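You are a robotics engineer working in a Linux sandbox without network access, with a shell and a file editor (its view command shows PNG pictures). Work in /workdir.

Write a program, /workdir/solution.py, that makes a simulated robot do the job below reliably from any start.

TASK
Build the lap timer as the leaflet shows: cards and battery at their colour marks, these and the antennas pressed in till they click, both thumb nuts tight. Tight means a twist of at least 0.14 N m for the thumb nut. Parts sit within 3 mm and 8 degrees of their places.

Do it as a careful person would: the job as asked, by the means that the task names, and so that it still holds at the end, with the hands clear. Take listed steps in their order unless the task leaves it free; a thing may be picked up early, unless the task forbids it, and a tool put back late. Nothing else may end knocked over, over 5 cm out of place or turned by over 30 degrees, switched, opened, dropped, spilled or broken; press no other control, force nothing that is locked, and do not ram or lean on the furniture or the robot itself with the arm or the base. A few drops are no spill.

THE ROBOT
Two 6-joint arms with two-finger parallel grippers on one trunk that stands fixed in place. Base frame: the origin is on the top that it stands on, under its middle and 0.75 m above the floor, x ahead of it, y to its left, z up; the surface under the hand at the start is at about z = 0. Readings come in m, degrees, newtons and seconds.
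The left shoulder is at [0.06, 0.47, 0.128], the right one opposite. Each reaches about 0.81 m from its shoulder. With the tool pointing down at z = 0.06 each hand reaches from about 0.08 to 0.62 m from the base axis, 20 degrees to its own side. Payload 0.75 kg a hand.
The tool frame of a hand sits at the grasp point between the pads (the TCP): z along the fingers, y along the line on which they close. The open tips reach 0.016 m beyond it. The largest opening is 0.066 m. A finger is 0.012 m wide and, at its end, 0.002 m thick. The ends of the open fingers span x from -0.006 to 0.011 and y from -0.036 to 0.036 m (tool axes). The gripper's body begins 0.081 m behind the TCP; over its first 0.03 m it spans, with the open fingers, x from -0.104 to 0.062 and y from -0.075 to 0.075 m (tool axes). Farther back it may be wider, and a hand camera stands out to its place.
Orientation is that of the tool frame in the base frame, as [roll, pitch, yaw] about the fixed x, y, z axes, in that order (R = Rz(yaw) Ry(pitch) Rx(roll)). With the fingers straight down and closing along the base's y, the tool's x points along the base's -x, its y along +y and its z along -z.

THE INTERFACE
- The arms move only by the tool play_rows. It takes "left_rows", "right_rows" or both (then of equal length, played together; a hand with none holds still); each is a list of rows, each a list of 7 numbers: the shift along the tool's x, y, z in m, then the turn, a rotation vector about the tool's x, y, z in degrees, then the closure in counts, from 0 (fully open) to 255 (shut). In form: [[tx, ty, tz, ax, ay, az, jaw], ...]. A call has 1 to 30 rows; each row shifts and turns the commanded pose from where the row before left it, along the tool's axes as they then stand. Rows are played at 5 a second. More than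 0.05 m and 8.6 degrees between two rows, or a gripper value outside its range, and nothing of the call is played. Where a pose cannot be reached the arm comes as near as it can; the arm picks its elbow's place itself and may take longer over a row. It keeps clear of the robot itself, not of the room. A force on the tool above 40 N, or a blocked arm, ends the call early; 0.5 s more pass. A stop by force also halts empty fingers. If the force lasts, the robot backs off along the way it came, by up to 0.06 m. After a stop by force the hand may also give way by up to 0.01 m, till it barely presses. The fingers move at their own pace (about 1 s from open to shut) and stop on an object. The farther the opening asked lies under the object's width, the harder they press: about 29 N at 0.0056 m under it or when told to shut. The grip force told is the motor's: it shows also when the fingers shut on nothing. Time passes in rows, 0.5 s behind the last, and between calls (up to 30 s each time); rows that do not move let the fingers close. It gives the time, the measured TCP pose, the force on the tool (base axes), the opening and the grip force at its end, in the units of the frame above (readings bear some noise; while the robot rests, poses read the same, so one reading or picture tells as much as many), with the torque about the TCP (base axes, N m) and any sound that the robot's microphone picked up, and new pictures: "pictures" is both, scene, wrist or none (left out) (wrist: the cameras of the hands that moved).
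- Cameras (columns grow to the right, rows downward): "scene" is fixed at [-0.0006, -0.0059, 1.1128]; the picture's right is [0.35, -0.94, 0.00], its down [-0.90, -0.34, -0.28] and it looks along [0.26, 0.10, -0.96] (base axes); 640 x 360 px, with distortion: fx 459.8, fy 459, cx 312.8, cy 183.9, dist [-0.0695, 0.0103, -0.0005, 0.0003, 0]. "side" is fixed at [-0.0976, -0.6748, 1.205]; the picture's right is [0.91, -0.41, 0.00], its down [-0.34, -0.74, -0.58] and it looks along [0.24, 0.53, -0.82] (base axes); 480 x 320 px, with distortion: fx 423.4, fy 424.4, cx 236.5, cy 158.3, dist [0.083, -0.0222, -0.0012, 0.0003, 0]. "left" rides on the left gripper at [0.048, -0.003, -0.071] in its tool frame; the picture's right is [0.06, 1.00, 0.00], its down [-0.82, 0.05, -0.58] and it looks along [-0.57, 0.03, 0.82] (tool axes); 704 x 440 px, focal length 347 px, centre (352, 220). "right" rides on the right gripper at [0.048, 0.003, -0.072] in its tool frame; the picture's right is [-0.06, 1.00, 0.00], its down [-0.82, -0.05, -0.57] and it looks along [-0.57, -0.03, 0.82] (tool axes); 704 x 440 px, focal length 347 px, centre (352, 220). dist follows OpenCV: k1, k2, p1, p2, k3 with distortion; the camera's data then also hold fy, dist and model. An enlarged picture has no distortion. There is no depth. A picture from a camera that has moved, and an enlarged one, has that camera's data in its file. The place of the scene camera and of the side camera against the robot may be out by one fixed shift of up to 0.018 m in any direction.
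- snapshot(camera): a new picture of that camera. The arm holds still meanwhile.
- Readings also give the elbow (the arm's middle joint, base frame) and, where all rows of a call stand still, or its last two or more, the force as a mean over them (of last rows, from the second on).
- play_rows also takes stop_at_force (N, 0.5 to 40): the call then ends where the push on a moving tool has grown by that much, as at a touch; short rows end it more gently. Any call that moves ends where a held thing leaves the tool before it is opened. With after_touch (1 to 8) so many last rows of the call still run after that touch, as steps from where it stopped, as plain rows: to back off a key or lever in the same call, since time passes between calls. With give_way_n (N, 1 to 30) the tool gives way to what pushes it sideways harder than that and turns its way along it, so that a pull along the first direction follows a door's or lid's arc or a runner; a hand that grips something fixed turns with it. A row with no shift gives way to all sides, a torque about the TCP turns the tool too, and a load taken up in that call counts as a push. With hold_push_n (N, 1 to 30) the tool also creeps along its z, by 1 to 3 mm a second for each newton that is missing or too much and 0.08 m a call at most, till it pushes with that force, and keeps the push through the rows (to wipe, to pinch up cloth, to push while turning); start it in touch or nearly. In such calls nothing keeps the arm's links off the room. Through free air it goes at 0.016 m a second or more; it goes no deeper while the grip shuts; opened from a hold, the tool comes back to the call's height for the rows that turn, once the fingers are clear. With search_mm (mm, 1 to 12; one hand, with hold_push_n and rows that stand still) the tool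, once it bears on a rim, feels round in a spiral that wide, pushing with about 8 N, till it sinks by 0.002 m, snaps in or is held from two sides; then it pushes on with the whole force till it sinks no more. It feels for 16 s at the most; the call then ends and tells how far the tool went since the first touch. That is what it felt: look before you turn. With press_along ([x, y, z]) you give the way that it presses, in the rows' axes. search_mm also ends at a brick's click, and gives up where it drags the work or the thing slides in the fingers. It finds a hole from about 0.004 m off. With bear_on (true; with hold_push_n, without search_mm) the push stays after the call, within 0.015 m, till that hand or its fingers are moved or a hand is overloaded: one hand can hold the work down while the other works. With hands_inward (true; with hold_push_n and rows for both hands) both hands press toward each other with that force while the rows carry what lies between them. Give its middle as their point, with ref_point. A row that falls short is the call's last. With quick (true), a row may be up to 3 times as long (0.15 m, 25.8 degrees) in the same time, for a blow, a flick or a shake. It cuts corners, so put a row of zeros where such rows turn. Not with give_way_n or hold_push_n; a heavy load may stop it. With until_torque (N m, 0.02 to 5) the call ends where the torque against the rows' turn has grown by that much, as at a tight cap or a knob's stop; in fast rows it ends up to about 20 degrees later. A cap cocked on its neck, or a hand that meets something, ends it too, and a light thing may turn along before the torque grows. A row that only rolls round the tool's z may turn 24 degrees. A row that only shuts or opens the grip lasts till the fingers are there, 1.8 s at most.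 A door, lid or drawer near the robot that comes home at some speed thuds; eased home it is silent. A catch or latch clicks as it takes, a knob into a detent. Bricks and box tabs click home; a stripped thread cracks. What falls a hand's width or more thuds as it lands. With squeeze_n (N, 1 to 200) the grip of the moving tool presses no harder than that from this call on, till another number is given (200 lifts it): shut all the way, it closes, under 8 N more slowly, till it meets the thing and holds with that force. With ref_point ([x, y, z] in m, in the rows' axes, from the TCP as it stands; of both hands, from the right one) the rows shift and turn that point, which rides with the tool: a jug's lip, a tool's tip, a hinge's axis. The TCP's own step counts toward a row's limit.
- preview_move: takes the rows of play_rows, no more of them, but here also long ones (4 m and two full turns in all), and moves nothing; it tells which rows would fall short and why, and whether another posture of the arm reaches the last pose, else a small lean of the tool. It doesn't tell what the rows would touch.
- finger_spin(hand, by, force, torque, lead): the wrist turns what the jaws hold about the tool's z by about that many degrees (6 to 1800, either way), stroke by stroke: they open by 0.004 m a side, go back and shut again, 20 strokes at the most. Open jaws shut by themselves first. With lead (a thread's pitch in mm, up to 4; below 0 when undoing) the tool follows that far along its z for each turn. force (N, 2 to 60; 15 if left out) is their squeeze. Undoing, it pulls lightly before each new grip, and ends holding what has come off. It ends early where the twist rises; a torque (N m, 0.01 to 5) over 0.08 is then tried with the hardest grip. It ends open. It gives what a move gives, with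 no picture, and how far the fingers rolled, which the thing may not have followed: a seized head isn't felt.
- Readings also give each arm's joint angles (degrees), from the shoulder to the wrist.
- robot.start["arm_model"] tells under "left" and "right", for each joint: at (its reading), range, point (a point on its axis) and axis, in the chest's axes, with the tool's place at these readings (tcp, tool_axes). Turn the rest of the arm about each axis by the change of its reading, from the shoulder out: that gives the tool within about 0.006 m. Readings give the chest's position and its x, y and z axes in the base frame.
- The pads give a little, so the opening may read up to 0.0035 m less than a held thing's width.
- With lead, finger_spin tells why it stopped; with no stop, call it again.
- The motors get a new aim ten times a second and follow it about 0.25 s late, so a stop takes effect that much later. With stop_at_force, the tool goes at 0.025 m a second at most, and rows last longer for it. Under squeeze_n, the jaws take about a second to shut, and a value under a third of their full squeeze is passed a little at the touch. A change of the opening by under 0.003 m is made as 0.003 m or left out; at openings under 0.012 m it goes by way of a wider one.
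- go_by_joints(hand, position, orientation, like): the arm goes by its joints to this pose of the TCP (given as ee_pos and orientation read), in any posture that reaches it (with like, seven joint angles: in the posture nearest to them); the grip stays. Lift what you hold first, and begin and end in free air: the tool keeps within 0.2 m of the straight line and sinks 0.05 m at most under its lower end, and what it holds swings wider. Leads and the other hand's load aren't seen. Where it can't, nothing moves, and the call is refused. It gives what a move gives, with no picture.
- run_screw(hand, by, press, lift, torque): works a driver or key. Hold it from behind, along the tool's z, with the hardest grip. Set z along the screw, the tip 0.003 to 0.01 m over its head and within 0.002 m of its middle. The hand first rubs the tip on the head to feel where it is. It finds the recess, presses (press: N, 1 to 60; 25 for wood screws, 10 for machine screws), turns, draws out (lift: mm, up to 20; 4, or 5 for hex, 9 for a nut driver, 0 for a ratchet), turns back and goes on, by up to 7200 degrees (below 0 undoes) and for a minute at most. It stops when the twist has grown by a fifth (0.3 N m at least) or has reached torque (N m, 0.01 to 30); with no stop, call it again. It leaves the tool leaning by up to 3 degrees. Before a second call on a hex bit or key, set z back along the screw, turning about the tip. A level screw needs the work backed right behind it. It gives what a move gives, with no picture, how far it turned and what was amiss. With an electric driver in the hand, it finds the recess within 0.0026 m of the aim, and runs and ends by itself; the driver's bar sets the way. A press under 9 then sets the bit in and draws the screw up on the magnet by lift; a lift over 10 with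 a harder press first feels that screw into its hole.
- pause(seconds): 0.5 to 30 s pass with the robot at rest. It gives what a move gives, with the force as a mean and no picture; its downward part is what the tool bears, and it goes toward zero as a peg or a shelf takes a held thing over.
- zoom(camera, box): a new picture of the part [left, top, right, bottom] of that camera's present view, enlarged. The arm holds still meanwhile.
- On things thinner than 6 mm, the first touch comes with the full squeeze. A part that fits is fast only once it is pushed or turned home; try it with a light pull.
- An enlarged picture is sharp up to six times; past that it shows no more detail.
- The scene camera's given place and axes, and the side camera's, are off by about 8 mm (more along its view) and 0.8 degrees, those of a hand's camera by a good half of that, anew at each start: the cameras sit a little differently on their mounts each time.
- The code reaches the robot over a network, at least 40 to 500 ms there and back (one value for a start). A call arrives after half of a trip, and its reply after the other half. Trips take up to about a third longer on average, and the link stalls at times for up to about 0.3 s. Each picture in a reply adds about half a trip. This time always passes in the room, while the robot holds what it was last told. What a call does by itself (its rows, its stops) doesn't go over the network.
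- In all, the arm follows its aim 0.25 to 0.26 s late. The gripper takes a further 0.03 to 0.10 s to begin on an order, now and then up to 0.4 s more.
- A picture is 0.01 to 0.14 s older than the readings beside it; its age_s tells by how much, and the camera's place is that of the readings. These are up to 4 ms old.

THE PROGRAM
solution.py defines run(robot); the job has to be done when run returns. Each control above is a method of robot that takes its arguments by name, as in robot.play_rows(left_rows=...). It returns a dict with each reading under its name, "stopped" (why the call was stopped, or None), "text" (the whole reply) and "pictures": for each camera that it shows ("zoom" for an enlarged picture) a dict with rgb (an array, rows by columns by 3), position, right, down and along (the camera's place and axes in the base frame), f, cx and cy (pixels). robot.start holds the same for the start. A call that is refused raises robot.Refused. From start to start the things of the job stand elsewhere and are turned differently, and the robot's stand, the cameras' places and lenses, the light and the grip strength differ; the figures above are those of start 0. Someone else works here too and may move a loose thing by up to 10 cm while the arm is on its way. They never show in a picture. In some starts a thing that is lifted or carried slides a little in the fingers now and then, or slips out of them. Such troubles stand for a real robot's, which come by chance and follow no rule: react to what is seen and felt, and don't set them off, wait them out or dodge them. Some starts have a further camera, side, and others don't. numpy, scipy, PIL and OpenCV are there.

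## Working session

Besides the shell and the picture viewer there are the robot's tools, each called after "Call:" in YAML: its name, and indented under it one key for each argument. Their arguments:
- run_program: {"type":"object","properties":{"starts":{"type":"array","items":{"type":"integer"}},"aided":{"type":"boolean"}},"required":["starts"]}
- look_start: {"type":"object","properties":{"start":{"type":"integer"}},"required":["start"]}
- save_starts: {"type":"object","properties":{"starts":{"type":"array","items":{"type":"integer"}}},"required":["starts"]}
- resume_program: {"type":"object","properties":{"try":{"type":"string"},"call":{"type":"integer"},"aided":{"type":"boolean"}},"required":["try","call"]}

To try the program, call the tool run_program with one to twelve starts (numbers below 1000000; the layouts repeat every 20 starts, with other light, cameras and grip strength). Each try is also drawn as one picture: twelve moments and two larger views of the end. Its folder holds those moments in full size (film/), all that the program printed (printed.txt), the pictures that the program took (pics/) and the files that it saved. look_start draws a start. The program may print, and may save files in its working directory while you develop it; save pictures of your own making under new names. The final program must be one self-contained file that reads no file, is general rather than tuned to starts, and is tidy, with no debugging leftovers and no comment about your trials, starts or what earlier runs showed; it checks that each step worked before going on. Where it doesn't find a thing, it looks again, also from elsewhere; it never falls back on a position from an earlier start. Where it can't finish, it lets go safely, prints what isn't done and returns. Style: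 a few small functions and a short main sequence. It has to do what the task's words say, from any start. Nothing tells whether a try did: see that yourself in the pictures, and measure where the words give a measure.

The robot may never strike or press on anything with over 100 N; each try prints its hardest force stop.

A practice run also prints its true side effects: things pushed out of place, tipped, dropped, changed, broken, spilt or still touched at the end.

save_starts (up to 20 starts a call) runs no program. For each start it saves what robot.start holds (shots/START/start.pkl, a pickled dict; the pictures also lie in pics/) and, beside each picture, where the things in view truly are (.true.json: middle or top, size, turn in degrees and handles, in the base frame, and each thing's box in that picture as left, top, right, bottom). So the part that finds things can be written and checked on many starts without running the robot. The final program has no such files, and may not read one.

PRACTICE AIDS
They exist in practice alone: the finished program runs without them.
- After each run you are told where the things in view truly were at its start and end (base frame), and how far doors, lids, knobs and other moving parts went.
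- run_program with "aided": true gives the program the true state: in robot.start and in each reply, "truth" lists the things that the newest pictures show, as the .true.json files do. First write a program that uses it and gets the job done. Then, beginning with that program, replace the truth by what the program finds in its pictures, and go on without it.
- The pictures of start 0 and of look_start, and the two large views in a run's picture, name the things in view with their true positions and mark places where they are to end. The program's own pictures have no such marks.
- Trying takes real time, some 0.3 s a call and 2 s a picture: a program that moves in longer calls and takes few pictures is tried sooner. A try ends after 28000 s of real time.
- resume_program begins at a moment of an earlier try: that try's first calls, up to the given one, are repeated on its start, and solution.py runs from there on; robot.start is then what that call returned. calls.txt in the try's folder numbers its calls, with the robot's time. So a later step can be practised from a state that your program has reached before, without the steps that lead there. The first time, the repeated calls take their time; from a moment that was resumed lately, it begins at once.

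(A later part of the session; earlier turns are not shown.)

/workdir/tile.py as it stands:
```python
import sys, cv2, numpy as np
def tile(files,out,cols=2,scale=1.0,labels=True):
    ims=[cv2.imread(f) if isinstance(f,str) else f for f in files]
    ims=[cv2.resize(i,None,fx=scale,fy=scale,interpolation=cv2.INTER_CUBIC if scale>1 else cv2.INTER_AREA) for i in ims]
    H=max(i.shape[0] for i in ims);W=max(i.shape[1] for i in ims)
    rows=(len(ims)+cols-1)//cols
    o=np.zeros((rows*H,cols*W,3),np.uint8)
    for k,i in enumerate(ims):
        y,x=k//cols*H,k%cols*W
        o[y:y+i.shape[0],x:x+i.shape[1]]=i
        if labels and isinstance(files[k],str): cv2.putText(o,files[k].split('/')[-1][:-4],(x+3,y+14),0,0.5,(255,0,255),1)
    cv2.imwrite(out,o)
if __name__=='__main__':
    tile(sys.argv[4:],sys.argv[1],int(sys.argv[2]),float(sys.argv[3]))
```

Call:
run_program:
  starts: [100,101,102,103,104,105,106,107,108,109]
  aided: true

```text
start 100: the program ran to its end; ended at 8 s after 14 calls; force stops 0; side effects: none; picture: runs/015_start100/film.png
truly, at the start (base frame, m): timer base middle [0.346, 0.02, 0.031], turned -90.0 degrees; timer cover middle [0.461, 0.395, 0.02], turned 115.0 degrees; receiver card middle [0.265, 0.308, 0.025], turned -159.0 degrees; receiver card middle [0.238, 0.379, 0.025], turned -159.0 degrees; receiver card middle [0.279, 0.273, 0.026], turned -159.0 degrees; receiver card middle [0.251, 0.344, 0.025], turned -159.0 degrees; timer battery middle [0.203, 0.129, 0.011], turned -56.0 degrees; thumb nut middle [0.401, -0.19, 0.007], turned 154.0 degrees; thumb nut middle [0.124, -0.289, 0.007], turned 78.0 degrees; antenna middle [0.342, -0.206, 0.043], turned 177.0 degrees; antenna middle [0.34, -0.253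, 0.043], turned 177.0 degrees; antenna middle [0.337, -0.301, 0.043], turned 177.0 degrees; antenna middle [0.334, -0.349, 0.043], turned 177.0 degrees; antenna holder middle [0.338, -0.277, 0.007], turned -93.0 degrees; card holder middle [0.269, 0.306, 0.007], turned -69.0 degrees; leaflet middle [0.577, 0.006, 0.133], turned -86.0 degrees
truly, at the end (base frame, m): timer base middle [0.346, 0.02, 0.031], turned -90.0 degrees; timer cover middle [0.461, 0.395, 0.02], turned 115.0 degrees; receiver card middle [0.265, 0.308, 0.025], turned -159.0 degrees; receiver card middle [0.238, 0.379, 0.025], turned -159.0 degrees; receiver card middle [0.279, 0.273, 0.026], turned -159.0 degrees; receiver card middle [0.251, 0.344, 0.025], turned -159.0 degrees; timer battery middle [0.203, 0.129, 0.011], turned -56.0 degrees; thumb nut middle [0.401, -0.19, 0.007], turned 154.0 degrees; thumb nut middle [0.124, -0.289, 0.007], turned 78.0 degrees; antenna middle [0.342, -0.206, 0.043], turned 177.0 degrees; antenna middle [0.34, -0.253, 0.043], turned 177.0 degrees; antenna middle [0.337, -0.301, 0.043], turned 177.0 degrees; antenna middle [0.334, -0.349, 0.043], turned 177.0 degrees; card holder middle [0.269, 0.306, 0.007], turned -69.0 degrees; cracked boom middle [0.268, 0.691, 0.024], turned -82.0 degrees; antenna holder middle [0.338, -0.277, 0.007], turned -93.0 degrees

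start 101: the program ran to its end; ended at 10 s after 14 calls; force stops 0; side effects: none; picture: runs/015_start101/film.png
truly, at the start (base frame, m): timer base middle [0.346, -0.08, 0.031], turned -90.0 degrees; timer cover middle [0.352, 0.191, 0.02], turned -81.0 degrees; receiver card middle [0.227, 0.197, 0.025], turned 173.0 degrees; receiver card middle [0.236, 0.273, 0.025], turned 173.0 degrees; receiver card middle [0.223, 0.16, 0.026], turned 174.0 degrees; receiver card middle [0.231, 0.235, 0.025], turned 174.0 degrees; timer battery middle [0.218, -0.051, 0.011], turned -99.0 degrees; thumb nut middle [0.223, -0.144, 0.007], turned 5.0 degrees; thumb nut middle [0.212, -0.239, 0.007], turned -21.0 degrees; antenna middle [0.383, -0.266, 0.043], turned -169.0 degrees; antenna middle [0.392, -0.314, 0.043], turned -169.0 degrees; antenna middle [0.401, -0.361, 0.043], turned -169.0 degrees; antenna middle [0.411, -0.408, 0.043], turned -169.0 degrees; card holder middle [0.23, 0.194, 0.007], turned -96.0 degrees; antenna holder middle [0.397, -0.337, 0.007], turned -79.0 degrees; leaflet middle [0.61, 0.002, 0.133], turned -88.0 degrees
truly, at the end (base frame, m): timer base middle [0.346, -0.08, 0.031], turned -90.0 degrees; timer cover middle [0.352, 0.191, 0.02], turned -81.0 degrees; receiver card middle [0.227, 0.197, 0.025], turned 173.0 degrees; receiver card middle [0.236, 0.273, 0.025], turned 173.0 degrees; receiver card middle [0.223, 0.16, 0.026], turned 174.0 degrees; receiver card middle [0.231, 0.235, 0.025], turned 174.0 degrees; timer battery middle [0.218, -0.051, 0.011], turned -99.0 degrees; thumb nut middle [0.223, -0.144, 0.007], turned 5.0 degrees; thumb nut middle [0.212, -0.239, 0.007], turned -21.0 degrees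; antenna middle [0.383, -0.266, 0.043], turned -169.0 degrees; antenna middle [0.392, -0.314, 0.043], turned -169.0 degrees; antenna middle [0.401, -0.361, 0.043], turned -169.0 degrees; antenna middle [0.411, -0.408, 0.043], turned -169.0 degrees; cracked boom middle [0.268, 0.591, 0.024], turned -82.0 degrees; antenna holder middle [0.397, -0.337, 0.007], turned -79.0 degrees; card holder middle [0.23, 0.194, 0.007], turned -96.0 degrees

start 102: the program ran to its end; ended at 8 s after 14 calls; force stops 0; side effects: none; picture: runs/015_start102/film.png
truly, at the start (base frame, m): timer base middle [0.287, -0.029, 0.031], turned -36.0 degrees; timer cover middle [0.482, 0.32, 0.02], turned -119.0 degrees; receiver card middle [0.325, 0.235, 0.026], turned -175.0 degrees; receiver card middle [0.318, 0.31, 0.025], turned -175.0 degrees; receiver card middle [0.328, 0.197, 0.026], turned -175.0 degrees; receiver card middle [0.321, 0.273, 0.025], turned -175.0 degrees; timer battery middle [0.213, 0.152, 0.011], turned 75.0 degrees; thumb nut middle [0.239, -0.239, 0.007], turned 128.0 degrees; thumb nut middle [0.316, -0.358, 0.007], turned -115.0 degrees; antenna middle [0.392, -0.203, 0.043], turned -166.0 degrees; antenna middle [0.404, -0.25, 0.043], turned -166.0 degrees; antenna middle [0.416, -0.296, 0.043], turned -166.0 degrees; antenna middle [0.428, -0.343, 0.043], turned -166.0 degrees; card holder middle [0.328, 0.232, 0.007], turned -85.0 degrees; antenna holder middle [0.41, -0.273, 0.007], turned -76.0 degrees; leaflet middle [0.587, -0.068, 0.133], turned -94.0 degrees
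truly, at the end (base frame, m): timer base middle [0.287, -0.029, 0.031], turned -36.0 degrees; timer cover middle [0.482, 0.32, 0.02], turned -119.0 degrees; receiver card middle [0.325, 0.235, 0.026], turned -175.0 degrees; receiver card middle [0.318, 0.31, 0.025], turned -175.0 degrees; receiver card middle [0.328, 0.197, 0.026], turned -175.0 degrees; receiver card middle [0.321, 0.273, 0.025], turned -175.0 degrees; timer battery middle [0.213, 0.152, 0.011], turned 75.0 degrees; thumb nut middle [0.239, -0.239, 0.007], turned 128.0 degrees; thumb nut middle [0.316, -0.358, 0.007], turned -115.0 degrees; antenna middle [0.392, -0.203, 0.043], turned -166.0 degrees; antenna middle [0.404, -0.25, 0.043], turned -166.0 degrees; antenna middle [0.416, -0.296, 0.043], turned -166.0 degrees; antenna middle [0.428, -0.343, 0.043], turned -166.0 degrees; cracked boom middle [0.268, 0.641, 0.024], turned -82.0 degrees; card holder middle [0.328, 0.232, 0.007], turned -85.0 degrees; antenna holder middle [0.41, -0.273, 0.007], turned -76.0 degrees

start 103: the program ran to its end; ended at 14 s after 14 calls; force stops 0; side effects: none; picture: runs/015_start103/film.png
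truly, at the start (base frame, m): timer base middle [0.227, 0.052, 0.031], turned -23.0 degrees; timer cover middle [0.365, 0.319, 0.02], turned -96.0 degrees; receiver card middle [0.256, 0.305, 0.025], turned 179.0 degrees; receiver card middle [0.257, 0.381, 0.025], turned 179.0 degrees; receiver card middle [0.256, 0.268, 0.026], turned 180.0 degrees; receiver card middle [0.257, 0.344, 0.025], turned 180.0 degrees; timer battery middle [0.192, 0.219, 0.011], turned 57.0 degrees; thumb nut middle [0.265, -0.119, 0.007], turned 42.0 degrees; thumb nut middle [0.124, -0.131, 0.007], turned -134.0 degrees; antenna middle [0.378, -0.151, 0.043], turned 161.0 degrees; antenna middle [0.362, -0.197, 0.043], turned 161.0 degrees; antenna middle [0.346, -0.242, 0.043], turned 161.0 degrees; antenna middle [0.331, -0.287, 0.043], turned 161.0 degrees; leaflet middle [0.547, 0.031, 0.133], turned -96.0 degrees; card holder middle [0.259, 0.302, 0.007], turned -90.0 degrees; antenna holder middle [0.354, -0.219, 0.007], turned -109.0 degrees
truly, at the end (base frame, m): timer base middle [0.227, 0.052, 0.031], turned -23.0 degrees; timer cover middle [0.365, 0.319, 0.02], turned -96.0 degrees; receiver card middle [0.256, 0.305, 0.025], turned 179.0 degrees; receiver card middle [0.257, 0.381, 0.025], turned 179.0 degrees; receiver card middle [0.256, 0.268, 0.026], turned 180.0 degrees; receiver card middle [0.257, 0.344, 0.025], turned 180.0 degrees; timer battery middle [0.192, 0.219, 0.011], turned 57.0 degrees; thumb nut middle [0.265, -0.119, 0.007], turned 42.0 degrees; thumb nut middle [0.124, -0.131, 0.007], turned -134.0 degrees; antenna middle [0.378, -0.151, 0.043], turned 161.0 degrees; antenna middle [0.362, -0.197, 0.043], turned 161.0 degrees; antenna middle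 [0.346, -0.242, 0.043], turned 161.0 degrees; antenna middle [0.331, -0.287, 0.043], turned 161.0 degrees; card holder middle [0.259, 0.302, 0.007], turned -90.0 degrees; cracked boom middle [0.218, 0.691, 0.024], turned -82.0 degrees; antenna holder middle [0.354, -0.219, 0.007], turned -109.0 degrees

start 104: the program ran to its end; ended at 8 s after 14 calls; force stops 0; side effects: none; picture: runs/015_start104/film.png
truly, at the start (base frame, m): timer base middle [0.312, -0.144, 0.031], turned 177.0 degrees; timer cover middle [0.554, 0.164, 0.02], turned 16.0 degrees; receiver card middle [0.309, 0.168, 0.025], turned 176.0 degrees; receiver card middle [0.313, 0.244, 0.025], turned 176.0 degrees; receiver card middle [0.307, 0.13, 0.026], turned 177.0 degrees; receiver card middle [0.311, 0.206, 0.025], turned 177.0 degrees; timer battery middle [0.284, 0.028, 0.011], turned 126.0 degrees; thumb nut middle [0.272, -0.312, 0.007], turned -16.0 degrees; antenna middle [0.418, -0.267, 0.043], turned 175.0 degrees; antenna middle [0.414, -0.314, 0.043], turned 175.0 degrees; antenna middle [0.409, -0.362, 0.043], turned 175.0 degrees; antenna middle [0.405, -0.41, 0.043], turned 175.0 degrees; card holder middle [0.312, 0.164, 0.007], turned -93.0 degrees; antenna holder middle [0.411, -0.338, 0.007], turned -95.0 degrees; leaflet middle [0.579, -0.159, 0.133], turned -93.0 degrees
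truly, at the end (base frame, m): timer base middle [0.312, -0.144, 0.031], turned 177.0 degrees; timer cover middle [0.554, 0.164, 0.02], turned 16.0 degrees; receiver card middle [0.309, 0.168, 0.025], turned 176.0 degrees; receiver card middle [0.313, 0.244, 0.025], turned 176.0 degrees; receiver card middle [0.307, 0.13, 0.026], turned 177.0 degrees; receiver card middle [0.311, 0.206, 0.025], turned 177.0 degrees; timer battery middle [0.284, 0.028, 0.011], turned 126.0 degrees; thumb nut middle [0.272, -0.312, 0.007], turned -16.0 degrees; thumb nut middle [0.237, -0.366, 0.007], turned 162.0 degrees; antenna middle [0.418, -0.267, 0.043], turned 175.0 degrees; antenna middle [0.414, -0.314, 0.043], turned 175.0 degrees; antenna middle [0.409, -0.362, 0.043], turned 175.0 degrees; antenna middle [0.405, -0.41, 0.043], turned 175.0 degrees; cracked boom middle [0.268, 0.591, 0.024], turned -82.0 degrees; antenna holder middle [0.411, -0.338, 0.007], turned -95.0 degrees; boom middle [0.293, 0.801, 0.024], turned -120.0 degrees

start 105: the program ran to its end; ended at 8 s after 14 calls; force stops 0; side effects: none; picture: runs/015_start105/film.png
truly, at the start (base frame, m): timer base middle [0.256, -0.035, 0.031], turned 178.0 degrees; timer cover middle [0.349, 0.295, 0.02], turned 92.0 degrees; receiver card middle [0.233, 0.2, 0.025], turned 171.0 degrees; receiver card middle [0.244, 0.275, 0.025], turned 171.0 degrees; receiver card middle [0.227, 0.163, 0.026], turned 172.0 degrees; receiver card middle [0.238, 0.238, 0.025], turned 172.0 degrees; timer battery middle [0.039, 0.131, 0.011], turned -3.0 degrees; thumb nut middle [0.197, -0.139, 0.007], turned -5.0 degrees; thumb nut middle [0.108, -0.193, 0.007], turned -7.0 degrees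; antenna middle [0.366, -0.177, 0.043], turned 171.0 degrees; antenna middle [0.359, -0.224, 0.043], turned 171.0 degrees; antenna middle [0.351, -0.272, 0.043], turned 171.0 degrees; antenna middle [0.344, -0.319, 0.043], turned 171.0 degrees; leaflet middle [0.528, -0.055, 0.133], turned -93.0 degrees; card holder middle [0.235, 0.196, 0.007], turned -98.0 degrees; antenna holder middle [0.355, -0.248, 0.007], turned -99.0 degrees
truly, at the end (base frame, m): timer base middle [0.256, -0.035, 0.031], turned 178.0 degrees; timer cover middle [0.349, 0.295, 0.02], turned 92.0 degrees; receiver card middle [0.233, 0.2, 0.025], turned 171.0 degrees; receiver card middle [0.244, 0.275, 0.025], turned 171.0 degrees; receiver card middle [0.227, 0.163, 0.026], turned 172.0 degrees; receiver card middle [0.238, 0.238, 0.025], turned 172.0 degrees; timer battery middle [0.039, 0.131, 0.011], turned -3.0 degrees; thumb nut middle [0.197, -0.139, 0.007], turned -5.0 degrees; thumb nut middle [0.108, -0.193, 0.007], turned -7.0 degrees; antenna middle [0.366, -0.177, 0.043], turned 171.0 degrees; antenna middle [0.359, -0.224, 0.043], turned 171.0 degrees; antenna middle [0.351, -0.272, 0.043], turned 171.0 degrees; antenna middle [0.344, -0.319, 0.043], turned 171.0 degrees; cracked boom middle [0.218, 0.691, 0.024], turned -82.0 degrees; card holder middle [0.235, 0.196, 0.007], turned -98.0 degrees; antenna holder middle [0.355, -0.248, 0.007], turned -99.0 degrees

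start 106: the program ran to its end; ended at 8 s after 14 calls; force stops 0; side effects: none; picture: runs/015_start106/film.png
truly, at the start (base frame, m): timer base middle [0.29, -0.059, 0.031], turned -175.0 degrees; timer cover middle [0.373, 0.212, 0.02], turned -83.0 degrees; receiver card middle [0.26, 0.27, 0.025], turned -176.0 degrees; receiver card middle [0.254, 0.346, 0.025], turned -176.0 degrees; receiver card middle [0.263, 0.233, 0.026], turned -176.0 degrees; receiver card middle [0.257, 0.308, 0.025], turned -176.0 degrees; timer battery middle [0.262, 0.086, 0.011], turned 157.0 degrees; thumb nut middle [0.105, -0.11, 0.007], turned 123.0 degrees; thumb nut middle [0.172, -0.203, 0.007], turned -8.0 degrees; antenna middle [0.339, -0.209, 0.043], turned -167.0 degrees; antenna middle [0.349, -0.256, 0.043], turned -167.0 degrees; antenna middle [0.36, -0.302, 0.043], turned -167.0 degrees; antenna middle [0.371, -0.349, 0.043], turned -167.0 degrees; card holder middle [0.263, 0.267, 0.007], turned -86.0 degrees; antenna holder middle [0.355, -0.279, 0.007], turned -77.0 degrees; leaflet middle [0.553, -0.005, 0.133], turned -85.0 degrees
truly, at the end (base frame, m): timer base middle [0.29, -0.059, 0.031], turned -175.0 degrees; timer cover middle [0.373, 0.212, 0.02], turned -83.0 degrees; receiver card middle [0.26, 0.27, 0.025], turned -176.0 degrees; receiver card middle [0.254, 0.346, 0.025], turned -176.0 degrees; receiver card middle [0.263, 0.233, 0.026], turned -176.0 degrees; receiver card middle [0.257, 0.308, 0.025], turned -176.0 degrees; timer battery middle [0.262, 0.086, 0.011], turned 157.0 degrees; thumb nut middle [0.105, -0.11, 0.007], turned 123.0 degrees; thumb nut middle [0.172, -0.203, 0.007], turned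 -8.0 degrees; antenna middle [0.339, -0.209, 0.043], turned -167.0 degrees; antenna middle [0.349, -0.256, 0.043], turned -167.0 degrees; antenna middle [0.36, -0.302, 0.043], turned -167.0 degrees; antenna middle [0.371, -0.349, 0.043], turned -167.0 degrees; cracked boom middle [0.218, 0.691, 0.024], turned -82.0 degrees; card holder middle [0.263, 0.267, 0.007], turned -86.0 degrees; antenna holder middle [0.355, -0.279, 0.007], turned -77.0 degrees

start 107: the program ran to its end; ended at 14 s after 14 calls; force stops 0; side effects: none; picture: runs/015_start107/film.png
truly, at the start (base frame, m): timer base middle [0.237, -0.027, 0.031], turned -16.0 degrees; timer cover middle [0.507, 0.246, 0.02], turned 26.0 degrees; receiver card middle [0.283, 0.207, 0.025], turned 180.0 degrees; receiver card middle [0.282, 0.283, 0.025], turned 180.0 degrees; receiver card middle [0.283, 0.17, 0.026], turned -180.0 degrees; receiver card middle [0.282, 0.246, 0.025], turned -180.0 degrees; timer battery middle [0.212, 0.166, 0.011], turned -157.0 degrees; thumb nut middle [0.267, -0.293, 0.007], turned -26.0 degrees; thumb nut middle [0.13, -0.264, 0.007], turned 144.0 degrees; antenna middle [0.335, -0.284, 0.043], turned -178.0 degrees; antenna middle [0.337, -0.332, 0.043], turned -178.0 degrees; antenna middle [0.339, -0.38, 0.043], turned -178.0 degrees; antenna middle [0.341, -0.428, 0.043], turned -178.0 degrees; card holder middle [0.286, 0.204, 0.007], turned -90.0 degrees; leaflet middle [0.519, -0.123, 0.133], turned -95.0 degrees; antenna holder middle [0.338, -0.356, 0.007], turned -88.0 degrees
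truly, at the end (base frame, m): timer base middle [0.237, -0.027, 0.031], turned -16.0 degrees; timer cover middle [0.507, 0.246, 0.02], turned 26.0 degrees; receiver card middle [0.283, 0.207, 0.025], turned 180.0 degrees; receiver card middle [0.282, 0.283, 0.025], turned 180.0 degrees; receiver card middle [0.283, 0.17, 0.026], turned -180.0 degrees; receiver card middle [0.282, 0.246, 0.025], turned -180.0 degrees; timer battery middle [0.212, 0.166, 0.011], turned -157.0 degrees; thumb nut middle [0.267, -0.293, 0.007], turned -26.0 degrees; thumb nut middle [0.13, -0.264, 0.007], turned 144.0 degrees; antenna middle [0.335, -0.284, 0.043], turned -178.0 degrees; antenna middle [0.337, -0.332, 0.043], turned -178.0 degrees; antenna middle [0.339, -0.38, 0.043], turned -178.0 degrees; antenna middle [0.341, -0.428, 0.043], turned -178.0 degrees; cracked boom middle [0.218, 0.591, 0.024], turned -82.0 degrees; antenna holder middle [0.338, -0.356, 0.007], turned -88.0 degrees; card holder middle [0.286, 0.204, 0.007], turned -90.0 degrees

start 108: the program ran to its end; ended at 10 s after 14 calls; force stops 0; side effects: none; picture: runs/015_start108/film.png
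truly, at the start (base frame, m): timer base middle [0.222, 0.026, 0.031], turned 21.0 degrees; timer cover middle [0.371, 0.277, 0.02], turned 110.0 degrees; receiver card middle [0.134, 0.3, 0.026], turned 165.0 degrees; receiver card middle [0.154, 0.373, 0.025], turned 165.0 degrees; receiver card middle [0.124, 0.264, 0.026], turned 165.0 degrees; receiver card middle [0.144, 0.337, 0.025], turned 165.0 degrees; timer battery middle [0.248, 0.195, 0.011], turned -11.0 degrees; thumb nut middle [0.222, -0.131, 0.007], turned -144.0 degrees; thumb nut middle [0.234, -0.179, 0.007], turned 116.0 degrees; antenna middle [0.326, -0.153, 0.043], turned -167.0 degrees; antenna middle [0.337, -0.2, 0.043], turned -167.0 degrees; antenna middle [0.347, -0.247, 0.043], turned -167.0 degrees; antenna middle [0.358, -0.293, 0.043], turned -167.0 degrees; leaflet middle [0.556, 0.074, 0.133], turned -90.0 degrees; card holder middle [0.136, 0.296, 0.007], turned -105.0 degrees; antenna holder middle [0.342, -0.223, 0.007], turned -77.0 degrees
truly, at the end (base frame, m): timer base middle [0.222, 0.026, 0.031], turned 21.0 degrees; timer cover middle [0.371, 0.277, 0.02], turned 110.0 degrees; receiver card middle [0.134, 0.3, 0.026], turned 165.0 degrees; receiver card middle [0.154, 0.373, 0.025], turned 165.0 degrees; receiver card middle [0.124, 0.264, 0.026], turned 165.0 degrees; receiver card middle [0.144, 0.337, 0.025], turned 165.0 degrees; timer battery middle [0.248, 0.195, 0.011], turned -11.0 degrees; thumb nut middle [0.222, -0.131, 0.007], turned -144.0 degrees; thumb nut middle [0.234, -0.179, 0.007], turned 116.0 degrees; antenna middle [0.326, -0.153, 0.043], turned -167.0 degrees; antenna middle [0.337, -0.2, 0.043], turned -167.0 degrees; antenna middle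 [0.347, -0.247, 0.043], turned -167.0 degrees; antenna middle [0.358, -0.293, 0.043], turned -167.0 degrees; card holder middle [0.136, 0.296, 0.007], turned -105.0 degrees; cracked boom middle [0.218, 0.741, 0.024], turned -82.0 degrees; antenna holder middle [0.342, -0.223, 0.007], turned -77.0 degrees

start 109: the program ran to its end; ended at 12 s after 14 calls; force stops 0; side effects: none; picture: runs/015_start109/film.png
truly, at the start (base frame, m): timer base middle [0.296, -0.13, 0.031], turned -90.0 degrees; timer cover middle [0.054, 0.194, 0.02], turned -70.0 degrees; receiver card middle [0.26, 0.162, 0.026], turned -171.0 degrees; receiver card middle [0.248, 0.237, 0.025], turned -171.0 degrees; receiver card middle [0.266, 0.125, 0.026], turned -171.0 degrees; receiver card middle [0.254, 0.2, 0.025], turned -171.0 degrees; timer battery middle [0.17, -0.014, 0.011], turned 37.0 degrees; thumb nut middle [0.133, -0.148, 0.007], turned 21.0 degrees; thumb nut middle [0.155, -0.377, 0.007], turned -102.0 degrees; antenna middle [0.297, -0.327, 0.043], turned -166.0 degrees; antenna middle [0.308, -0.374, 0.043], turned -166.0 degrees; antenna middle [0.319, -0.421, 0.043], turned -166.0 degrees; antenna middle [0.331, -0.467, 0.043], turned -166.0 degrees; card holder middle [0.264, 0.159, 0.007], turned -81.0 degrees; antenna holder middle [0.314, -0.397, 0.007], turned -76.0 degrees; leaflet middle [0.533, -0.189, 0.133], turned -100.0 degrees
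truly, at the end (base frame, m): timer base middle [0.296, -0.13, 0.031], turned -90.0 degrees; timer cover middle [0.054, 0.194, 0.02], turned -70.0 degrees; receiver card middle [0.26, 0.162, 0.026], turned -171.0 degrees; receiver card middle [0.248, 0.237, 0.025], turned -171.0 degrees; receiver card middle [0.266, 0.125, 0.026], turned -171.0 degrees; receiver card middle [0.254, 0.2, 0.025], turned -171.0 degrees; timer battery middle [0.17, -0.014, 0.011], turned 37.0 degrees; thumb nut middle [0.133, -0.148, 0.007], turned 21.0 degrees; thumb nut middle [0.155, -0.377, 0.007], turned -102.0 degrees; antenna middle [0.297, -0.327, 0.043], turned -166.0 degrees; antenna middle [0.308, -0.374, 0.043], turned -166.0 degrees; antenna middle [0.319, -0.421, 0.043], turned -166.0 degrees; antenna middle [0.331, -0.467, 0.043], turned -166.0 degrees; cracked boom middle [0.218, 0.541, 0.024], turned -82.0 degrees; antenna holder middle [0.314, -0.397, 0.007], turned -76.0 degrees; boom middle [0.243, 0.751, 0.024], turned -120.0 degrees
```

Call:
run_program:
  starts: [110,111,112,113,114,115,116,117,118,119]
  aided: true

```text
start 110: the program ran to its end; ended at 9 s after 14 calls; force stops 0; side effects: none; picture: runs/016_start110/film.png
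truly, at the start (base frame, m): timer base middle [0.212, -0.084, 0.031], turned -161.0 degrees; timer cover middle [0.428, 0.235, 0.02], turned 141.0 degrees; receiver card middle [0.182, 0.162, 0.025], turned 179.0 degrees; receiver card middle [0.182, 0.238, 0.025], turned 179.0 degrees; receiver card middle [0.181, 0.125, 0.026], turned 180.0 degrees; receiver card middle [0.182, 0.201, 0.025], turned 180.0 degrees; timer battery middle [0.333, 0.047, 0.011], turned -24.0 degrees; thumb nut middle [0.228, -0.222, 0.007], turned -162.0 degrees; thumb nut middle [0.037, -0.318, 0.007], turned 114.0 degrees; antenna middle [0.243, -0.312, 0.043], turned -163.0 degrees; antenna middle [0.257, -0.357, 0.043], turned -163.0 degrees; antenna middle [0.272, -0.403, 0.043], turned -163.0 degrees; antenna middle [0.286, -0.449, 0.043], turned -163.0 degrees; card holder middle [0.185, 0.159, 0.007], turned -90.0 degrees; antenna holder middle [0.264, -0.38, 0.007], turned -73.0 degrees; leaflet middle [0.487, -0.171, 0.133], turned -93.0 degrees
truly, at the end (base frame, m): timer base middle [0.212, -0.084, 0.031], turned -161.0 degrees; timer cover middle [0.428, 0.235, 0.02], turned 141.0 degrees; receiver card middle [0.182, 0.162, 0.025], turned 179.0 degrees; receiver card middle [0.182, 0.238, 0.025], turned 179.0 degrees; receiver card middle [0.181, 0.125, 0.026], turned 180.0 degrees; receiver card middle [0.182, 0.201, 0.025], turned 180.0 degrees; timer battery middle [0.333, 0.047, 0.011], turned -24.0 degrees; thumb nut middle [0.228, -0.222, 0.007], turned -162.0 degrees; thumb nut middle [0.037, -0.318, 0.007], turned 114.0 degrees; antenna middle [0.243, -0.312, 0.043], turned -163.0 degrees; antenna middle [0.257, -0.357, 0.043], turned -163.0 degrees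; antenna middle [0.272, -0.403, 0.043], turned -163.0 degrees; antenna middle [0.286, -0.449, 0.043], turned -163.0 degrees; cracked boom middle [0.218, 0.591, 0.024], turned -82.0 degrees; antenna holder middle [0.264, -0.38, 0.007], turned -73.0 degrees; boom middle [0.243, 0.801, 0.024], turned -120.0 degrees

start 111: the program ran to its end; ended at 9 s after 14 calls; force stops 0; side effects: none; picture: runs/016_start111/film.png
truly, at the start (base frame, m): timer base middle [0.329, -0.044, 0.031], turned 7.0 degrees; timer cover middle [0.398, 0.247, 0.02], turned -109.0 degrees; receiver card middle [0.241, 0.22, 0.025], turned 167.0 degrees; receiver card middle [0.258, 0.294, 0.025], turned 166.0 degrees; receiver card middle [0.233, 0.184, 0.026], turned 167.0 degrees; receiver card middle [0.25, 0.257, 0.025], turned 167.0 degrees; timer battery middle [0.284, 0.071, 0.011], turned -47.0 degrees; thumb nut middle [0.305, -0.181, 0.007], turned 105.0 degrees; thumb nut middle [0.405, -0.394, 0.007], turned -43.0 degrees; antenna middle [0.424, -0.169, 0.043], turned 180.0 degrees; antenna middle [0.424, -0.217, 0.043], turned 180.0 degrees; antenna middle [0.424, -0.265, 0.043], turned 180.0 degrees; antenna middle [0.424, -0.313, 0.043], turned 180.0 degrees; antenna holder middle [0.424, -0.241, 0.007], turned -90.0 degrees; card holder middle [0.243, 0.216, 0.007], turned -103.0 degrees; leaflet middle [0.617, -0.027, 0.133], turned -93.0 degrees
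truly, at the end (base frame, m): timer base middle [0.329, -0.044, 0.031], turned 7.0 degrees; timer cover middle [0.398, 0.247, 0.02], turned -109.0 degrees; receiver card middle [0.241, 0.22, 0.025], turned 167.0 degrees; receiver card middle [0.258, 0.294, 0.025], turned 166.0 degrees; receiver card middle [0.233, 0.184, 0.026], turned 167.0 degrees; receiver card middle [0.25, 0.257, 0.025], turned 167.0 degrees; timer battery middle [0.284, 0.071, 0.011], turned -47.0 degrees; thumb nut middle [0.305, -0.181, 0.007], turned 105.0 degrees; thumb nut middle [0.405, -0.394, 0.007], turned -43.0 degrees; antenna middle [0.424, -0.169, 0.043], turned 180.0 degrees; antenna middle [0.424, -0.217, 0.043], turned 180.0 degrees; antenna middle [0.424, -0.265, 0.043], turned 180.0 degrees; antenna middle [0.424, -0.313, 0.043], turned 180.0 degrees; cracked boom middle [0.268, 0.591, 0.024], turned -82.0 degrees; card holder middle [0.243, 0.216, 0.007], turned -103.0 degrees; boom middle [0.293, 0.801, 0.024], turned -120.0 degrees

start 112: the program ran to its end; ended at 12 s after 14 calls; force stops 0; side effects: none; picture: runs/016_start112/film.png
truly, at the start (base frame, m): timer base middle [0.206, -0.163, 0.031], turned -176.0 degrees; timer cover middle [0.327, 0.357, 0.02], turned -172.0 degrees; receiver card middle [0.268, 0.176, 0.025], turned 170.0 degrees; receiver card middle [0.28, 0.251, 0.025], turned 170.0 degrees; receiver card middle [0.262, 0.139, 0.026], turned 171.0 degrees; receiver card middle [0.274, 0.214, 0.025], turned 171.0 degrees; timer battery middle [0.144, 0.035, 0.011], turned 85.0 degrees; thumb nut middle [0.246, -0.328, 0.007], turned -136.0 degrees; thumb nut middle [0.158, -0.391, 0.007], turned 58.0 degrees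; antenna middle [0.332, -0.268, 0.043], turned 180.0 degrees; antenna middle [0.332, -0.316, 0.043], turned 180.0 degrees; antenna middle [0.332, -0.364, 0.043], turned 180.0 degrees; antenna middle [0.332, -0.412, 0.043], turned 180.0 degrees; leaflet middle [0.51, -0.041, 0.133], turned -80.0 degrees; card holder middle [0.271, 0.172, 0.007], turned -99.0 degrees; antenna holder middle [0.332, -0.34, 0.007], turned -90.0 degrees
truly, at the end (base frame, m): timer base middle [0.206, -0.163, 0.031], turned -176.0 degrees; timer cover middle [0.327, 0.357, 0.02], turned -172.0 degrees; receiver card middle [0.268, 0.176, 0.025], turned 170.0 degrees; receiver card middle [0.28, 0.251, 0.025], turned 170.0 degrees; receiver card middle [0.262, 0.139, 0.026], turned 171.0 degrees; receiver card middle [0.274, 0.214, 0.025], turned 171.0 degrees; timer battery middle [0.144, 0.035, 0.011], turned 85.0 degrees; thumb nut middle [0.246, -0.328, 0.007], turned -136.0 degrees; thumb nut middle [0.158, -0.391, 0.007], turned 58.0 degrees; antenna middle [0.332, -0.268, 0.043], turned 180.0 degrees; antenna middle [0.332, -0.316, 0.043], turned 180.0 degrees; antenna middle [0.332, -0.364, 0.043], turned 180.0 degrees; antenna middle [0.332, -0.412, 0.043], turned 180.0 degrees; cracked boom middle [0.218, 0.591, 0.024], turned -82.0 degrees; antenna holder middle [0.332, -0.34, 0.007], turned -90.0 degrees; boom middle [0.243, 0.801, 0.024], turned -120.0 degrees

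start 113: the program ran to its end; ended at 7 s after 14 calls; force stops 0; side effects: none; picture: runs/016_start113/film.png
truly, at the start (base frame, m): timer base middle [0.201, 0.006, 0.031], turned 179.0 degrees; timer cover middle [0.452, 0.186, 0.02], turned 9.0 degrees; receiver card middle [0.206, 0.224, 0.025], turned 179.0 degrees; receiver card middle [0.206, 0.3, 0.025], turned 179.0 degrees; receiver card middle [0.205, 0.186, 0.026], turned 180.0 degrees; receiver card middle [0.206, 0.262, 0.025], turned 180.0 degrees; timer battery middle [0.266, 0.169, 0.011], turned -91.0 degrees; thumb nut middle [0.163, -0.284, 0.007], turned 98.0 degrees; thumb nut middle [0.054, -0.201, 0.007], turned -6.0 degrees; antenna middle [0.246, -0.132, 0.043], turned -177.0 degrees; antenna middle [0.248, -0.18, 0.043], turned -177.0 degrees; antenna middle [0.25, -0.228, 0.043], turned -177.0 degrees; antenna middle [0.252, -0.276, 0.043], turned -177.0 degrees; card holder middle [0.209, 0.22, 0.007], turned -90.0 degrees; antenna holder middle [0.249, -0.204, 0.007], turned -87.0 degrees; leaflet middle [0.499, -0.135, 0.133], turned -94.0 degrees
truly, at the end (base frame, m): timer base middle [0.201, 0.006, 0.031], turned 179.0 degrees; timer cover middle [0.452, 0.186, 0.02], turned 9.0 degrees; receiver card middle [0.206, 0.224, 0.025], turned 179.0 degrees; receiver card middle [0.206, 0.3, 0.025], turned 179.0 degrees; receiver card middle [0.205, 0.186, 0.026], turned 180.0 degrees; receiver card middle [0.206, 0.262, 0.025], turned 180.0 degrees; timer battery middle [0.266, 0.169, 0.011], turned -91.0 degrees; thumb nut middle [0.163, -0.284, 0.007], turned 98.0 degrees; thumb nut middle [0.054, -0.201, 0.007], turned -6.0 degrees; antenna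 middle [0.246, -0.132, 0.043], turned -177.0 degrees; antenna middle [0.248, -0.18, 0.043], turned -177.0 degrees; antenna middle [0.25, -0.228, 0.043], turned -177.0 degrees; antenna middle [0.252, -0.276, 0.043], turned -177.0 degrees; cracked boom middle [0.168, 0.591, 0.024], turned -82.0 degrees; card holder middle [0.209, 0.22, 0.007], turned -90.0 degrees; antenna holder middle [0.249, -0.204, 0.007], turned -87.0 degrees

start 114: the program ran to its end; ended at 8 s after 14 calls; force stops 0; side effects: none; picture: runs/016_start114/film.png
truly, at the start (base frame, m): timer base middle [0.145, -0.15, 0.031], turned 92.0 degrees; timer cover middle [0.427, 0.329, 0.02], turned -79.0 degrees; receiver card middle [0.143, 0.209, 0.025], turned 165.0 degrees; receiver card middle [0.162, 0.283, 0.025], turned 165.0 degrees; receiver card middle [0.134, 0.173, 0.026], turned 166.0 degrees; receiver card middle [0.152, 0.246, 0.025], turned 166.0 degrees; timer battery middle [0.272, 0.056, 0.011], turned 169.0 degrees; thumb nut middle [0.241, -0.232, 0.007], turned -25.0 degrees; thumb nut middle [0.278, -0.162, 0.007], turned -173.0 degrees; antenna middle [0.332, -0.218, 0.043], turned 180.0 degrees; antenna middle [0.332, -0.266, 0.043], turned 180.0 degrees; antenna middle [0.332, -0.314, 0.043], turned 180.0 degrees; antenna middle [0.332, -0.362, 0.043], turned 180.0 degrees; leaflet middle [0.478, -0.093, 0.133], turned -89.0 degrees; antenna holder middle [0.332, -0.29, 0.007], turned -90.0 degrees; card holder middle [0.145, 0.205, 0.007], turned -104.0 degrees
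truly, at the end (base frame, m): timer base middle [0.145, -0.15, 0.031], turned 92.0 degrees; timer cover middle [0.427, 0.329, 0.02], turned -79.0 degrees; receiver card middle [0.143, 0.209, 0.025], turned 165.0 degrees; receiver card middle [0.162, 0.283, 0.025], turned 165.0 degrees; receiver card middle [0.134, 0.173, 0.026], turned 166.0 degrees; receiver card middle [0.152, 0.246, 0.025], turned 166.0 degrees; timer battery middle [0.272, 0.056, 0.011], turned 169.0 degrees; thumb nut middle [0.241, -0.232, 0.007], turned -25.0 degrees; thumb nut middle [0.278, -0.162, 0.007], turned -173.0 degrees; antenna middle [0.332, -0.218, 0.043], turned 180.0 degrees; antenna middle [0.332, -0.266, 0.043], turned 180.0 degrees; antenna middle [0.332, -0.314, 0.043], turned 180.0 degrees; antenna middle [0.332, -0.362, 0.043], turned 180.0 degrees; cracked boom middle [0.218, 0.641, 0.024], turned -82.0 degrees; antenna holder middle [0.332, -0.29, 0.007], turned -90.0 degrees; card holder middle [0.145, 0.205, 0.007], turned -104.0 degrees

start 115: the program ran to its end; ended at 10 s after 14 calls; force stops 0; side effects: none; picture: runs/016_start115/film.png
truly, at the start (base frame, m): timer base middle [0.304, -0.068, 0.031], turned -10.0 degrees; timer cover middle [0.439, 0.27, 0.02], turned 83.0 degrees; receiver card middle [0.242, 0.27, 0.025], turned 163.0 degrees; receiver card middle [0.263, 0.343, 0.025], turned 163.0 degrees; receiver card middle [0.231, 0.234, 0.026], turned 164.0 degrees; receiver card middle [0.252, 0.307, 0.025], turned 164.0 degrees; timer battery middle [0.341, 0.075, 0.011], turned -150.0 degrees; thumb nut middle [0.219, -0.19, 0.007], turned -69.0 degrees; thumb nut middle [0.178, -0.309, 0.007], turned 84.0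 degrees; antenna middle [0.423, -0.216, 0.043], turned 174.0 degrees; antenna middle [0.419, -0.263, 0.043], turned 174.0 degrees; antenna middle [0.414, -0.311, 0.043], turned 174.0 degrees; antenna middle [0.409, -0.359, 0.043], turned 174.0 degrees; antenna holder middle [0.416, -0.287, 0.007], turned -96.0 degrees; card holder middle [0.243, 0.266, 0.007], turned -106.0 degrees; leaflet middle [0.614, -0.004, 0.133], turned -86.0 degrees
truly, at the end (base frame, m): timer base middle [0.304, -0.068, 0.031], turned -10.0 degrees; timer cover middle [0.439, 0.27, 0.02], turned 83.0 degrees; receiver card middle [0.242, 0.27, 0.025], turned 163.0 degrees; receiver card middle [0.263, 0.343, 0.025], turned 163.0 degrees; receiver card middle [0.231, 0.234, 0.026], turned 164.0 degrees; receiver card middle [0.252, 0.307, 0.025], turned 164.0 degrees; timer battery middle [0.341, 0.075, 0.011], turned -150.0 degrees; thumb nut middle [0.219, -0.19, 0.007], turned -69.0 degrees; thumb nut middle [0.178, -0.309, 0.007], turned 84.0 degrees; antenna middle [0.423, -0.216, 0.043], turned 174.0 degrees; antenna middle [0.419, -0.263, 0.043], turned 174.0 degrees; antenna middle [0.414, -0.311, 0.043], turned 174.0 degrees; antenna middle [0.409, -0.359, 0.043], turned 174.0 degrees; cracked boom middle [0.268, 0.641, 0.024], turned -82.0 degrees; card holder middle [0.243, 0.266, 0.007], turned -106.0 degrees; antenna holder middle [0.416, -0.287, 0.007], turned -96.0 degrees

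start 116: the program ran to its end; ended at 13 s after 14 calls; force stops 0; side effects: none; picture: runs/016_start116/film.png
truly, at the start (base frame, m): timer base middle [0.286, -0.036, 0.031], turned 155.0 degrees; timer cover middle [0.488, 0.277, 0.02], turned 89.0 degrees; receiver card middle [0.28, 0.189, 0.026], turned -152.0 degrees; receiver card middle [0.244, 0.255, 0.025], turned -152.0 degrees; receiver card middle [0.298, 0.156, 0.026], turned -152.0 degrees; receiver card middle [0.262, 0.222, 0.025], turned -152.0 degrees; timer battery middle [0.088, 0.091, 0.011], turned -35.0 degrees; thumb nut middle [0.201, -0.272, 0.007], turned -55.0 degrees; thumb nut middle [0.162, -0.335, 0.007], turned -12.0 degrees; antenna middle [0.355, -0.189, 0.043], turned 171.0 degrees; antenna middle [0.348, -0.236, 0.043], turned 171.0 degrees; antenna middle [0.34, -0.283, 0.043], turned 171.0 degrees; antenna middle [0.332, -0.331, 0.043], turned 171.0 degrees; card holder middle [0.285, 0.187, 0.007], turned -62.0 degrees; antenna holder middle [0.344, -0.26, 0.007], turned -99.0 degrees; leaflet middle [0.565, -0.146, 0.133], turned -91.0 degrees
truly, at the end (base frame, m): timer base middle [0.286, -0.036, 0.031], turned 155.0 degrees; timer cover middle [0.488, 0.277, 0.02], turned 89.0 degrees; receiver card middle [0.28, 0.189, 0.026], turned -152.0 degrees; receiver card middle [0.244, 0.255, 0.025], turned -152.0 degrees; receiver card middle [0.298, 0.156, 0.026], turned -152.0 degrees; receiver card middle [0.262, 0.222, 0.025], turned -152.0 degrees; timer battery middle [0.088, 0.091, 0.011], turned -35.0 degrees; thumb nut middle [0.201, -0.272, 0.007], turned -55.0 degrees; thumb nut middle [0.162, -0.335, 0.007], turned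 -12.0 degrees; antenna middle [0.355, -0.189, 0.043], turned 171.0 degrees; antenna middle [0.348, -0.236, 0.043], turned 171.0 degrees; antenna middle [0.34, -0.283, 0.043], turned 171.0 degrees; antenna middle [0.332, -0.331, 0.043], turned 171.0 degrees; cracked boom middle [0.218, 0.591, 0.024], turned -82.0 degrees; antenna holder middle [0.344, -0.26, 0.007], turned -99.0 degrees; card holder middle [0.285, 0.187, 0.007], turned -62.0 degrees

start 117: the program ran to its end; ended at 11 s after 14 calls; force stops 0; side effects: none; picture: runs/016_start117/film.png
truly, at the start (base frame, m): timer base middle [0.3, 0.05, 0.031], turned -23.0 degrees; timer cover middle [0.361, 0.334, 0.02], turned 76.0 degrees; receiver card middle [0.214, 0.312, 0.026], turned 166.0 degrees; receiver card middle [0.233, 0.386, 0.026], turned 166.0 degrees; receiver card middle [0.205, 0.275, 0.026], turned 166.0 degrees; receiver card middle [0.223, 0.349, 0.026], turned 166.0 degrees; timer battery middle [0.194, 0.233, 0.026], turned 166.0 degrees; thumb nut middle [0.234, -0.165, 0.007], turned 67.0 degrees; thumb nut middle [0.131, -0.169, 0.007], turned -97.0 degrees; antenna middle [0.452, -0.178, 0.043], turned 159.0 degrees; antenna middle [0.435, -0.222, 0.043], turned 159.0 degrees; antenna middle [0.418, -0.267, 0.043], turned 159.0 degrees; antenna middle [0.401, -0.312, 0.043], turned 159.0 degrees; antenna holder middle [0.426, -0.245, 0.007], turned -111.0 degrees; card holder middle [0.213, 0.308, 0.007], turned -104.0 degrees; leaflet middle [0.592, 0.105, 0.133], turned -88.0 degrees
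truly, at the end (base frame, m): timer base middle [0.3, 0.05, 0.031], turned -23.0 degrees; timer cover middle [0.361, 0.334, 0.02], turned 76.0 degrees; receiver card middle [0.214, 0.312, 0.026], turned 166.0 degrees; receiver card middle [0.233, 0.386, 0.026], turned 166.0 degrees; receiver card middle [0.205, 0.275, 0.026], turned 166.0 degrees; receiver card middle [0.223, 0.349, 0.026], turned 166.0 degrees; timer battery middle [0.194, 0.233, 0.026], turned 166.0 degrees; thumb nut middle [0.234, -0.165, 0.007], turned 67.0 degrees; thumb nut middle [0.131, -0.169, 0.007], turned -97.0 degrees; antenna middle [0.452, -0.178, 0.043], turned 159.0 degrees; antenna middle [0.435, -0.222, 0.043], turned 159.0 degrees; antenna middle [0.418, -0.267, 0.043], turned 159.0 degrees; antenna middle [0.401, -0.312, 0.043], turned 159.0 degrees; card holder middle [0.213, 0.308, 0.007], turned -104.0 degrees; cracked boom middle [0.268, 0.691, 0.024], turned -82.0 degrees; antenna holder middle [0.426, -0.245, 0.007], turned -111.0 degrees

start 118: the program ran to its end; ended at 12 s after 14 calls; force stops 0; side effects: none; picture: runs/016_start118/film.png
truly, at the start (base frame, m): timer base middle [0.327, -0.066, 0.031], turned -94.0 degrees; timer cover middle [0.27, 0.223, 0.02], turned 102.0 degrees; receiver card middle [0.152, 0.162, 0.025], turned 179.0 degrees; receiver card middle [0.154, 0.238, 0.025], turned 179.0 degrees; receiver card middle [0.152, 0.125, 0.026], turned 179.0 degrees; receiver card middle [0.153, 0.2, 0.025], turned 179.0 degrees; timer battery middle [0.042, -0.08, 0.011], turned -105.0 degrees; thumb nut middle [0.231, -0.166, 0.007], turned -92.0 degrees; thumb nut middle [0.118, -0.261, 0.007], turned 143.0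 degrees; antenna middle [0.271, -0.276, 0.043], turned 174.0 degrees; antenna middle [0.266, -0.324, 0.043], turned 174.0 degrees; antenna middle [0.26, -0.372, 0.043], turned 174.0 degrees; antenna middle [0.255, -0.419, 0.043], turned 174.0 degrees; leaflet middle [0.508, -0.035, 0.133], turned -89.0 degrees; antenna holder middle [0.263, -0.348, 0.007], turned -96.0 degrees; card holder middle [0.155, 0.159, 0.007], turned -91.0 degrees
truly, at the end (base frame, m): timer base middle [0.327, -0.066, 0.031], turned -94.0 degrees; timer cover middle [0.27, 0.223, 0.02], turned 102.0 degrees; receiver card middle [0.152, 0.162, 0.025], turned 179.0 degrees; receiver card middle [0.154, 0.238, 0.025], turned 179.0 degrees; receiver card middle [0.152, 0.125, 0.026], turned 179.0 degrees; receiver card middle [0.153, 0.2, 0.025], turned 179.0 degrees; timer battery middle [0.042, -0.08, 0.011], turned -105.0 degrees; thumb nut middle [0.231, -0.166, 0.007], turned -92.0 degrees; thumb nut middle [0.118, -0.261, 0.007], turned 143.0 degrees; antenna middle [0.271, -0.276, 0.043], turned 174.0 degrees; antenna middle [0.266, -0.324, 0.043], turned 174.0 degrees; antenna middle [0.26, -0.372, 0.043], turned 174.0 degrees; antenna middle [0.255, -0.419, 0.043], turned 174.0 degrees; cracked boom middle [0.168, 0.591, 0.024], turned -82.0 degrees; antenna holder middle [0.263, -0.348, 0.007], turned -96.0 degrees; boom middle [0.192, 0.801, 0.024], turned -120.0 degrees

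start 119: the program ran to its end; ended at 6 s after 14 calls; force stops 0; side effects: none; picture: runs/016_start119/film.png
truly, at the start (base frame, m): timer base middle [0.321, -0.101, 0.031], turned -164.0 degrees; timer cover middle [0.523, 0.127, 0.02], turned -3.0 degrees; receiver card middle [0.265, 0.179, 0.025], turned 170.0 degrees; receiver card middle [0.277, 0.255, 0.025], turned 170.0 degrees; receiver card middle [0.259, 0.143, 0.026], turned 171.0 degrees; receiver card middle [0.271, 0.217, 0.025], turned 170.0 degrees; timer battery middle [0.152, -0.066, 0.011], turned 113.0 degrees; thumb nut middle [0.263, -0.282, 0.007], turned -57.0 degrees; thumb nut middle [0.168, -0.401, 0.007], turned -121.0 degrees; antenna middle [0.358, -0.253, 0.043], turned -162.0 degrees; antenna middle [0.372, -0.299, 0.043], turned -162.0 degrees; antenna middle [0.387, -0.344, 0.043], turned -162.0 degrees; antenna middle [0.402, -0.39, 0.043], turned -162.0 degrees; antenna holder middle [0.38, -0.321, 0.007], turned -72.0 degrees; cracked boom middle [0.268, 0.541, 0.024], turned -82.0 degrees; leaflet middle [0.609, -0.221, 0.133], turned -93.0 degrees
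truly, at the end (base frame, m): timer base middle [0.321, -0.101, 0.031], turned -164.0 degrees; timer cover middle [0.523, 0.127, 0.02], turned -3.0 degrees; receiver card middle [0.265, 0.179, 0.025], turned 170.0 degrees; receiver card middle [0.277, 0.255, 0.025], turned 170.0 degrees; receiver card middle [0.259, 0.143, 0.026], turned 171.0 degrees; receiver card middle [0.271, 0.217, 0.025], turned 170.0 degrees; timer battery middle [0.152, -0.066, 0.011], turned 113.0 degrees; thumb nut middle [0.263, -0.282, 0.007], turned -57.0 degrees; thumb nut middle [0.168, -0.401, 0.007], turned -121.0 degrees; antenna middle [0.358, -0.253, 0.043], turned -162.0 degrees; antenna middle [0.372, -0.299, 0.043], turned -162.0 degrees; antenna middle [0.387, -0.344, 0.043], turned -162.0 degrees; antenna middle [0.402, -0.39, 0.043], turned -162.0 degrees; cracked boom middle [0.268, 0.541, 0.024], turned -82.0 degrees; antenna holder middle [0.38, -0.321, 0.007], turned -72.0 degrees; card holder middle [0.267, 0.176, 0.007], turned -99.0 degrees
```

```bash
cd /workdir
python3 tile.py v/a.png 3 0.33 runs/01[56]_start1{00,04,05,09,11,13,14,18,19}/mosaic.jpg
```

```text
(no output)
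```

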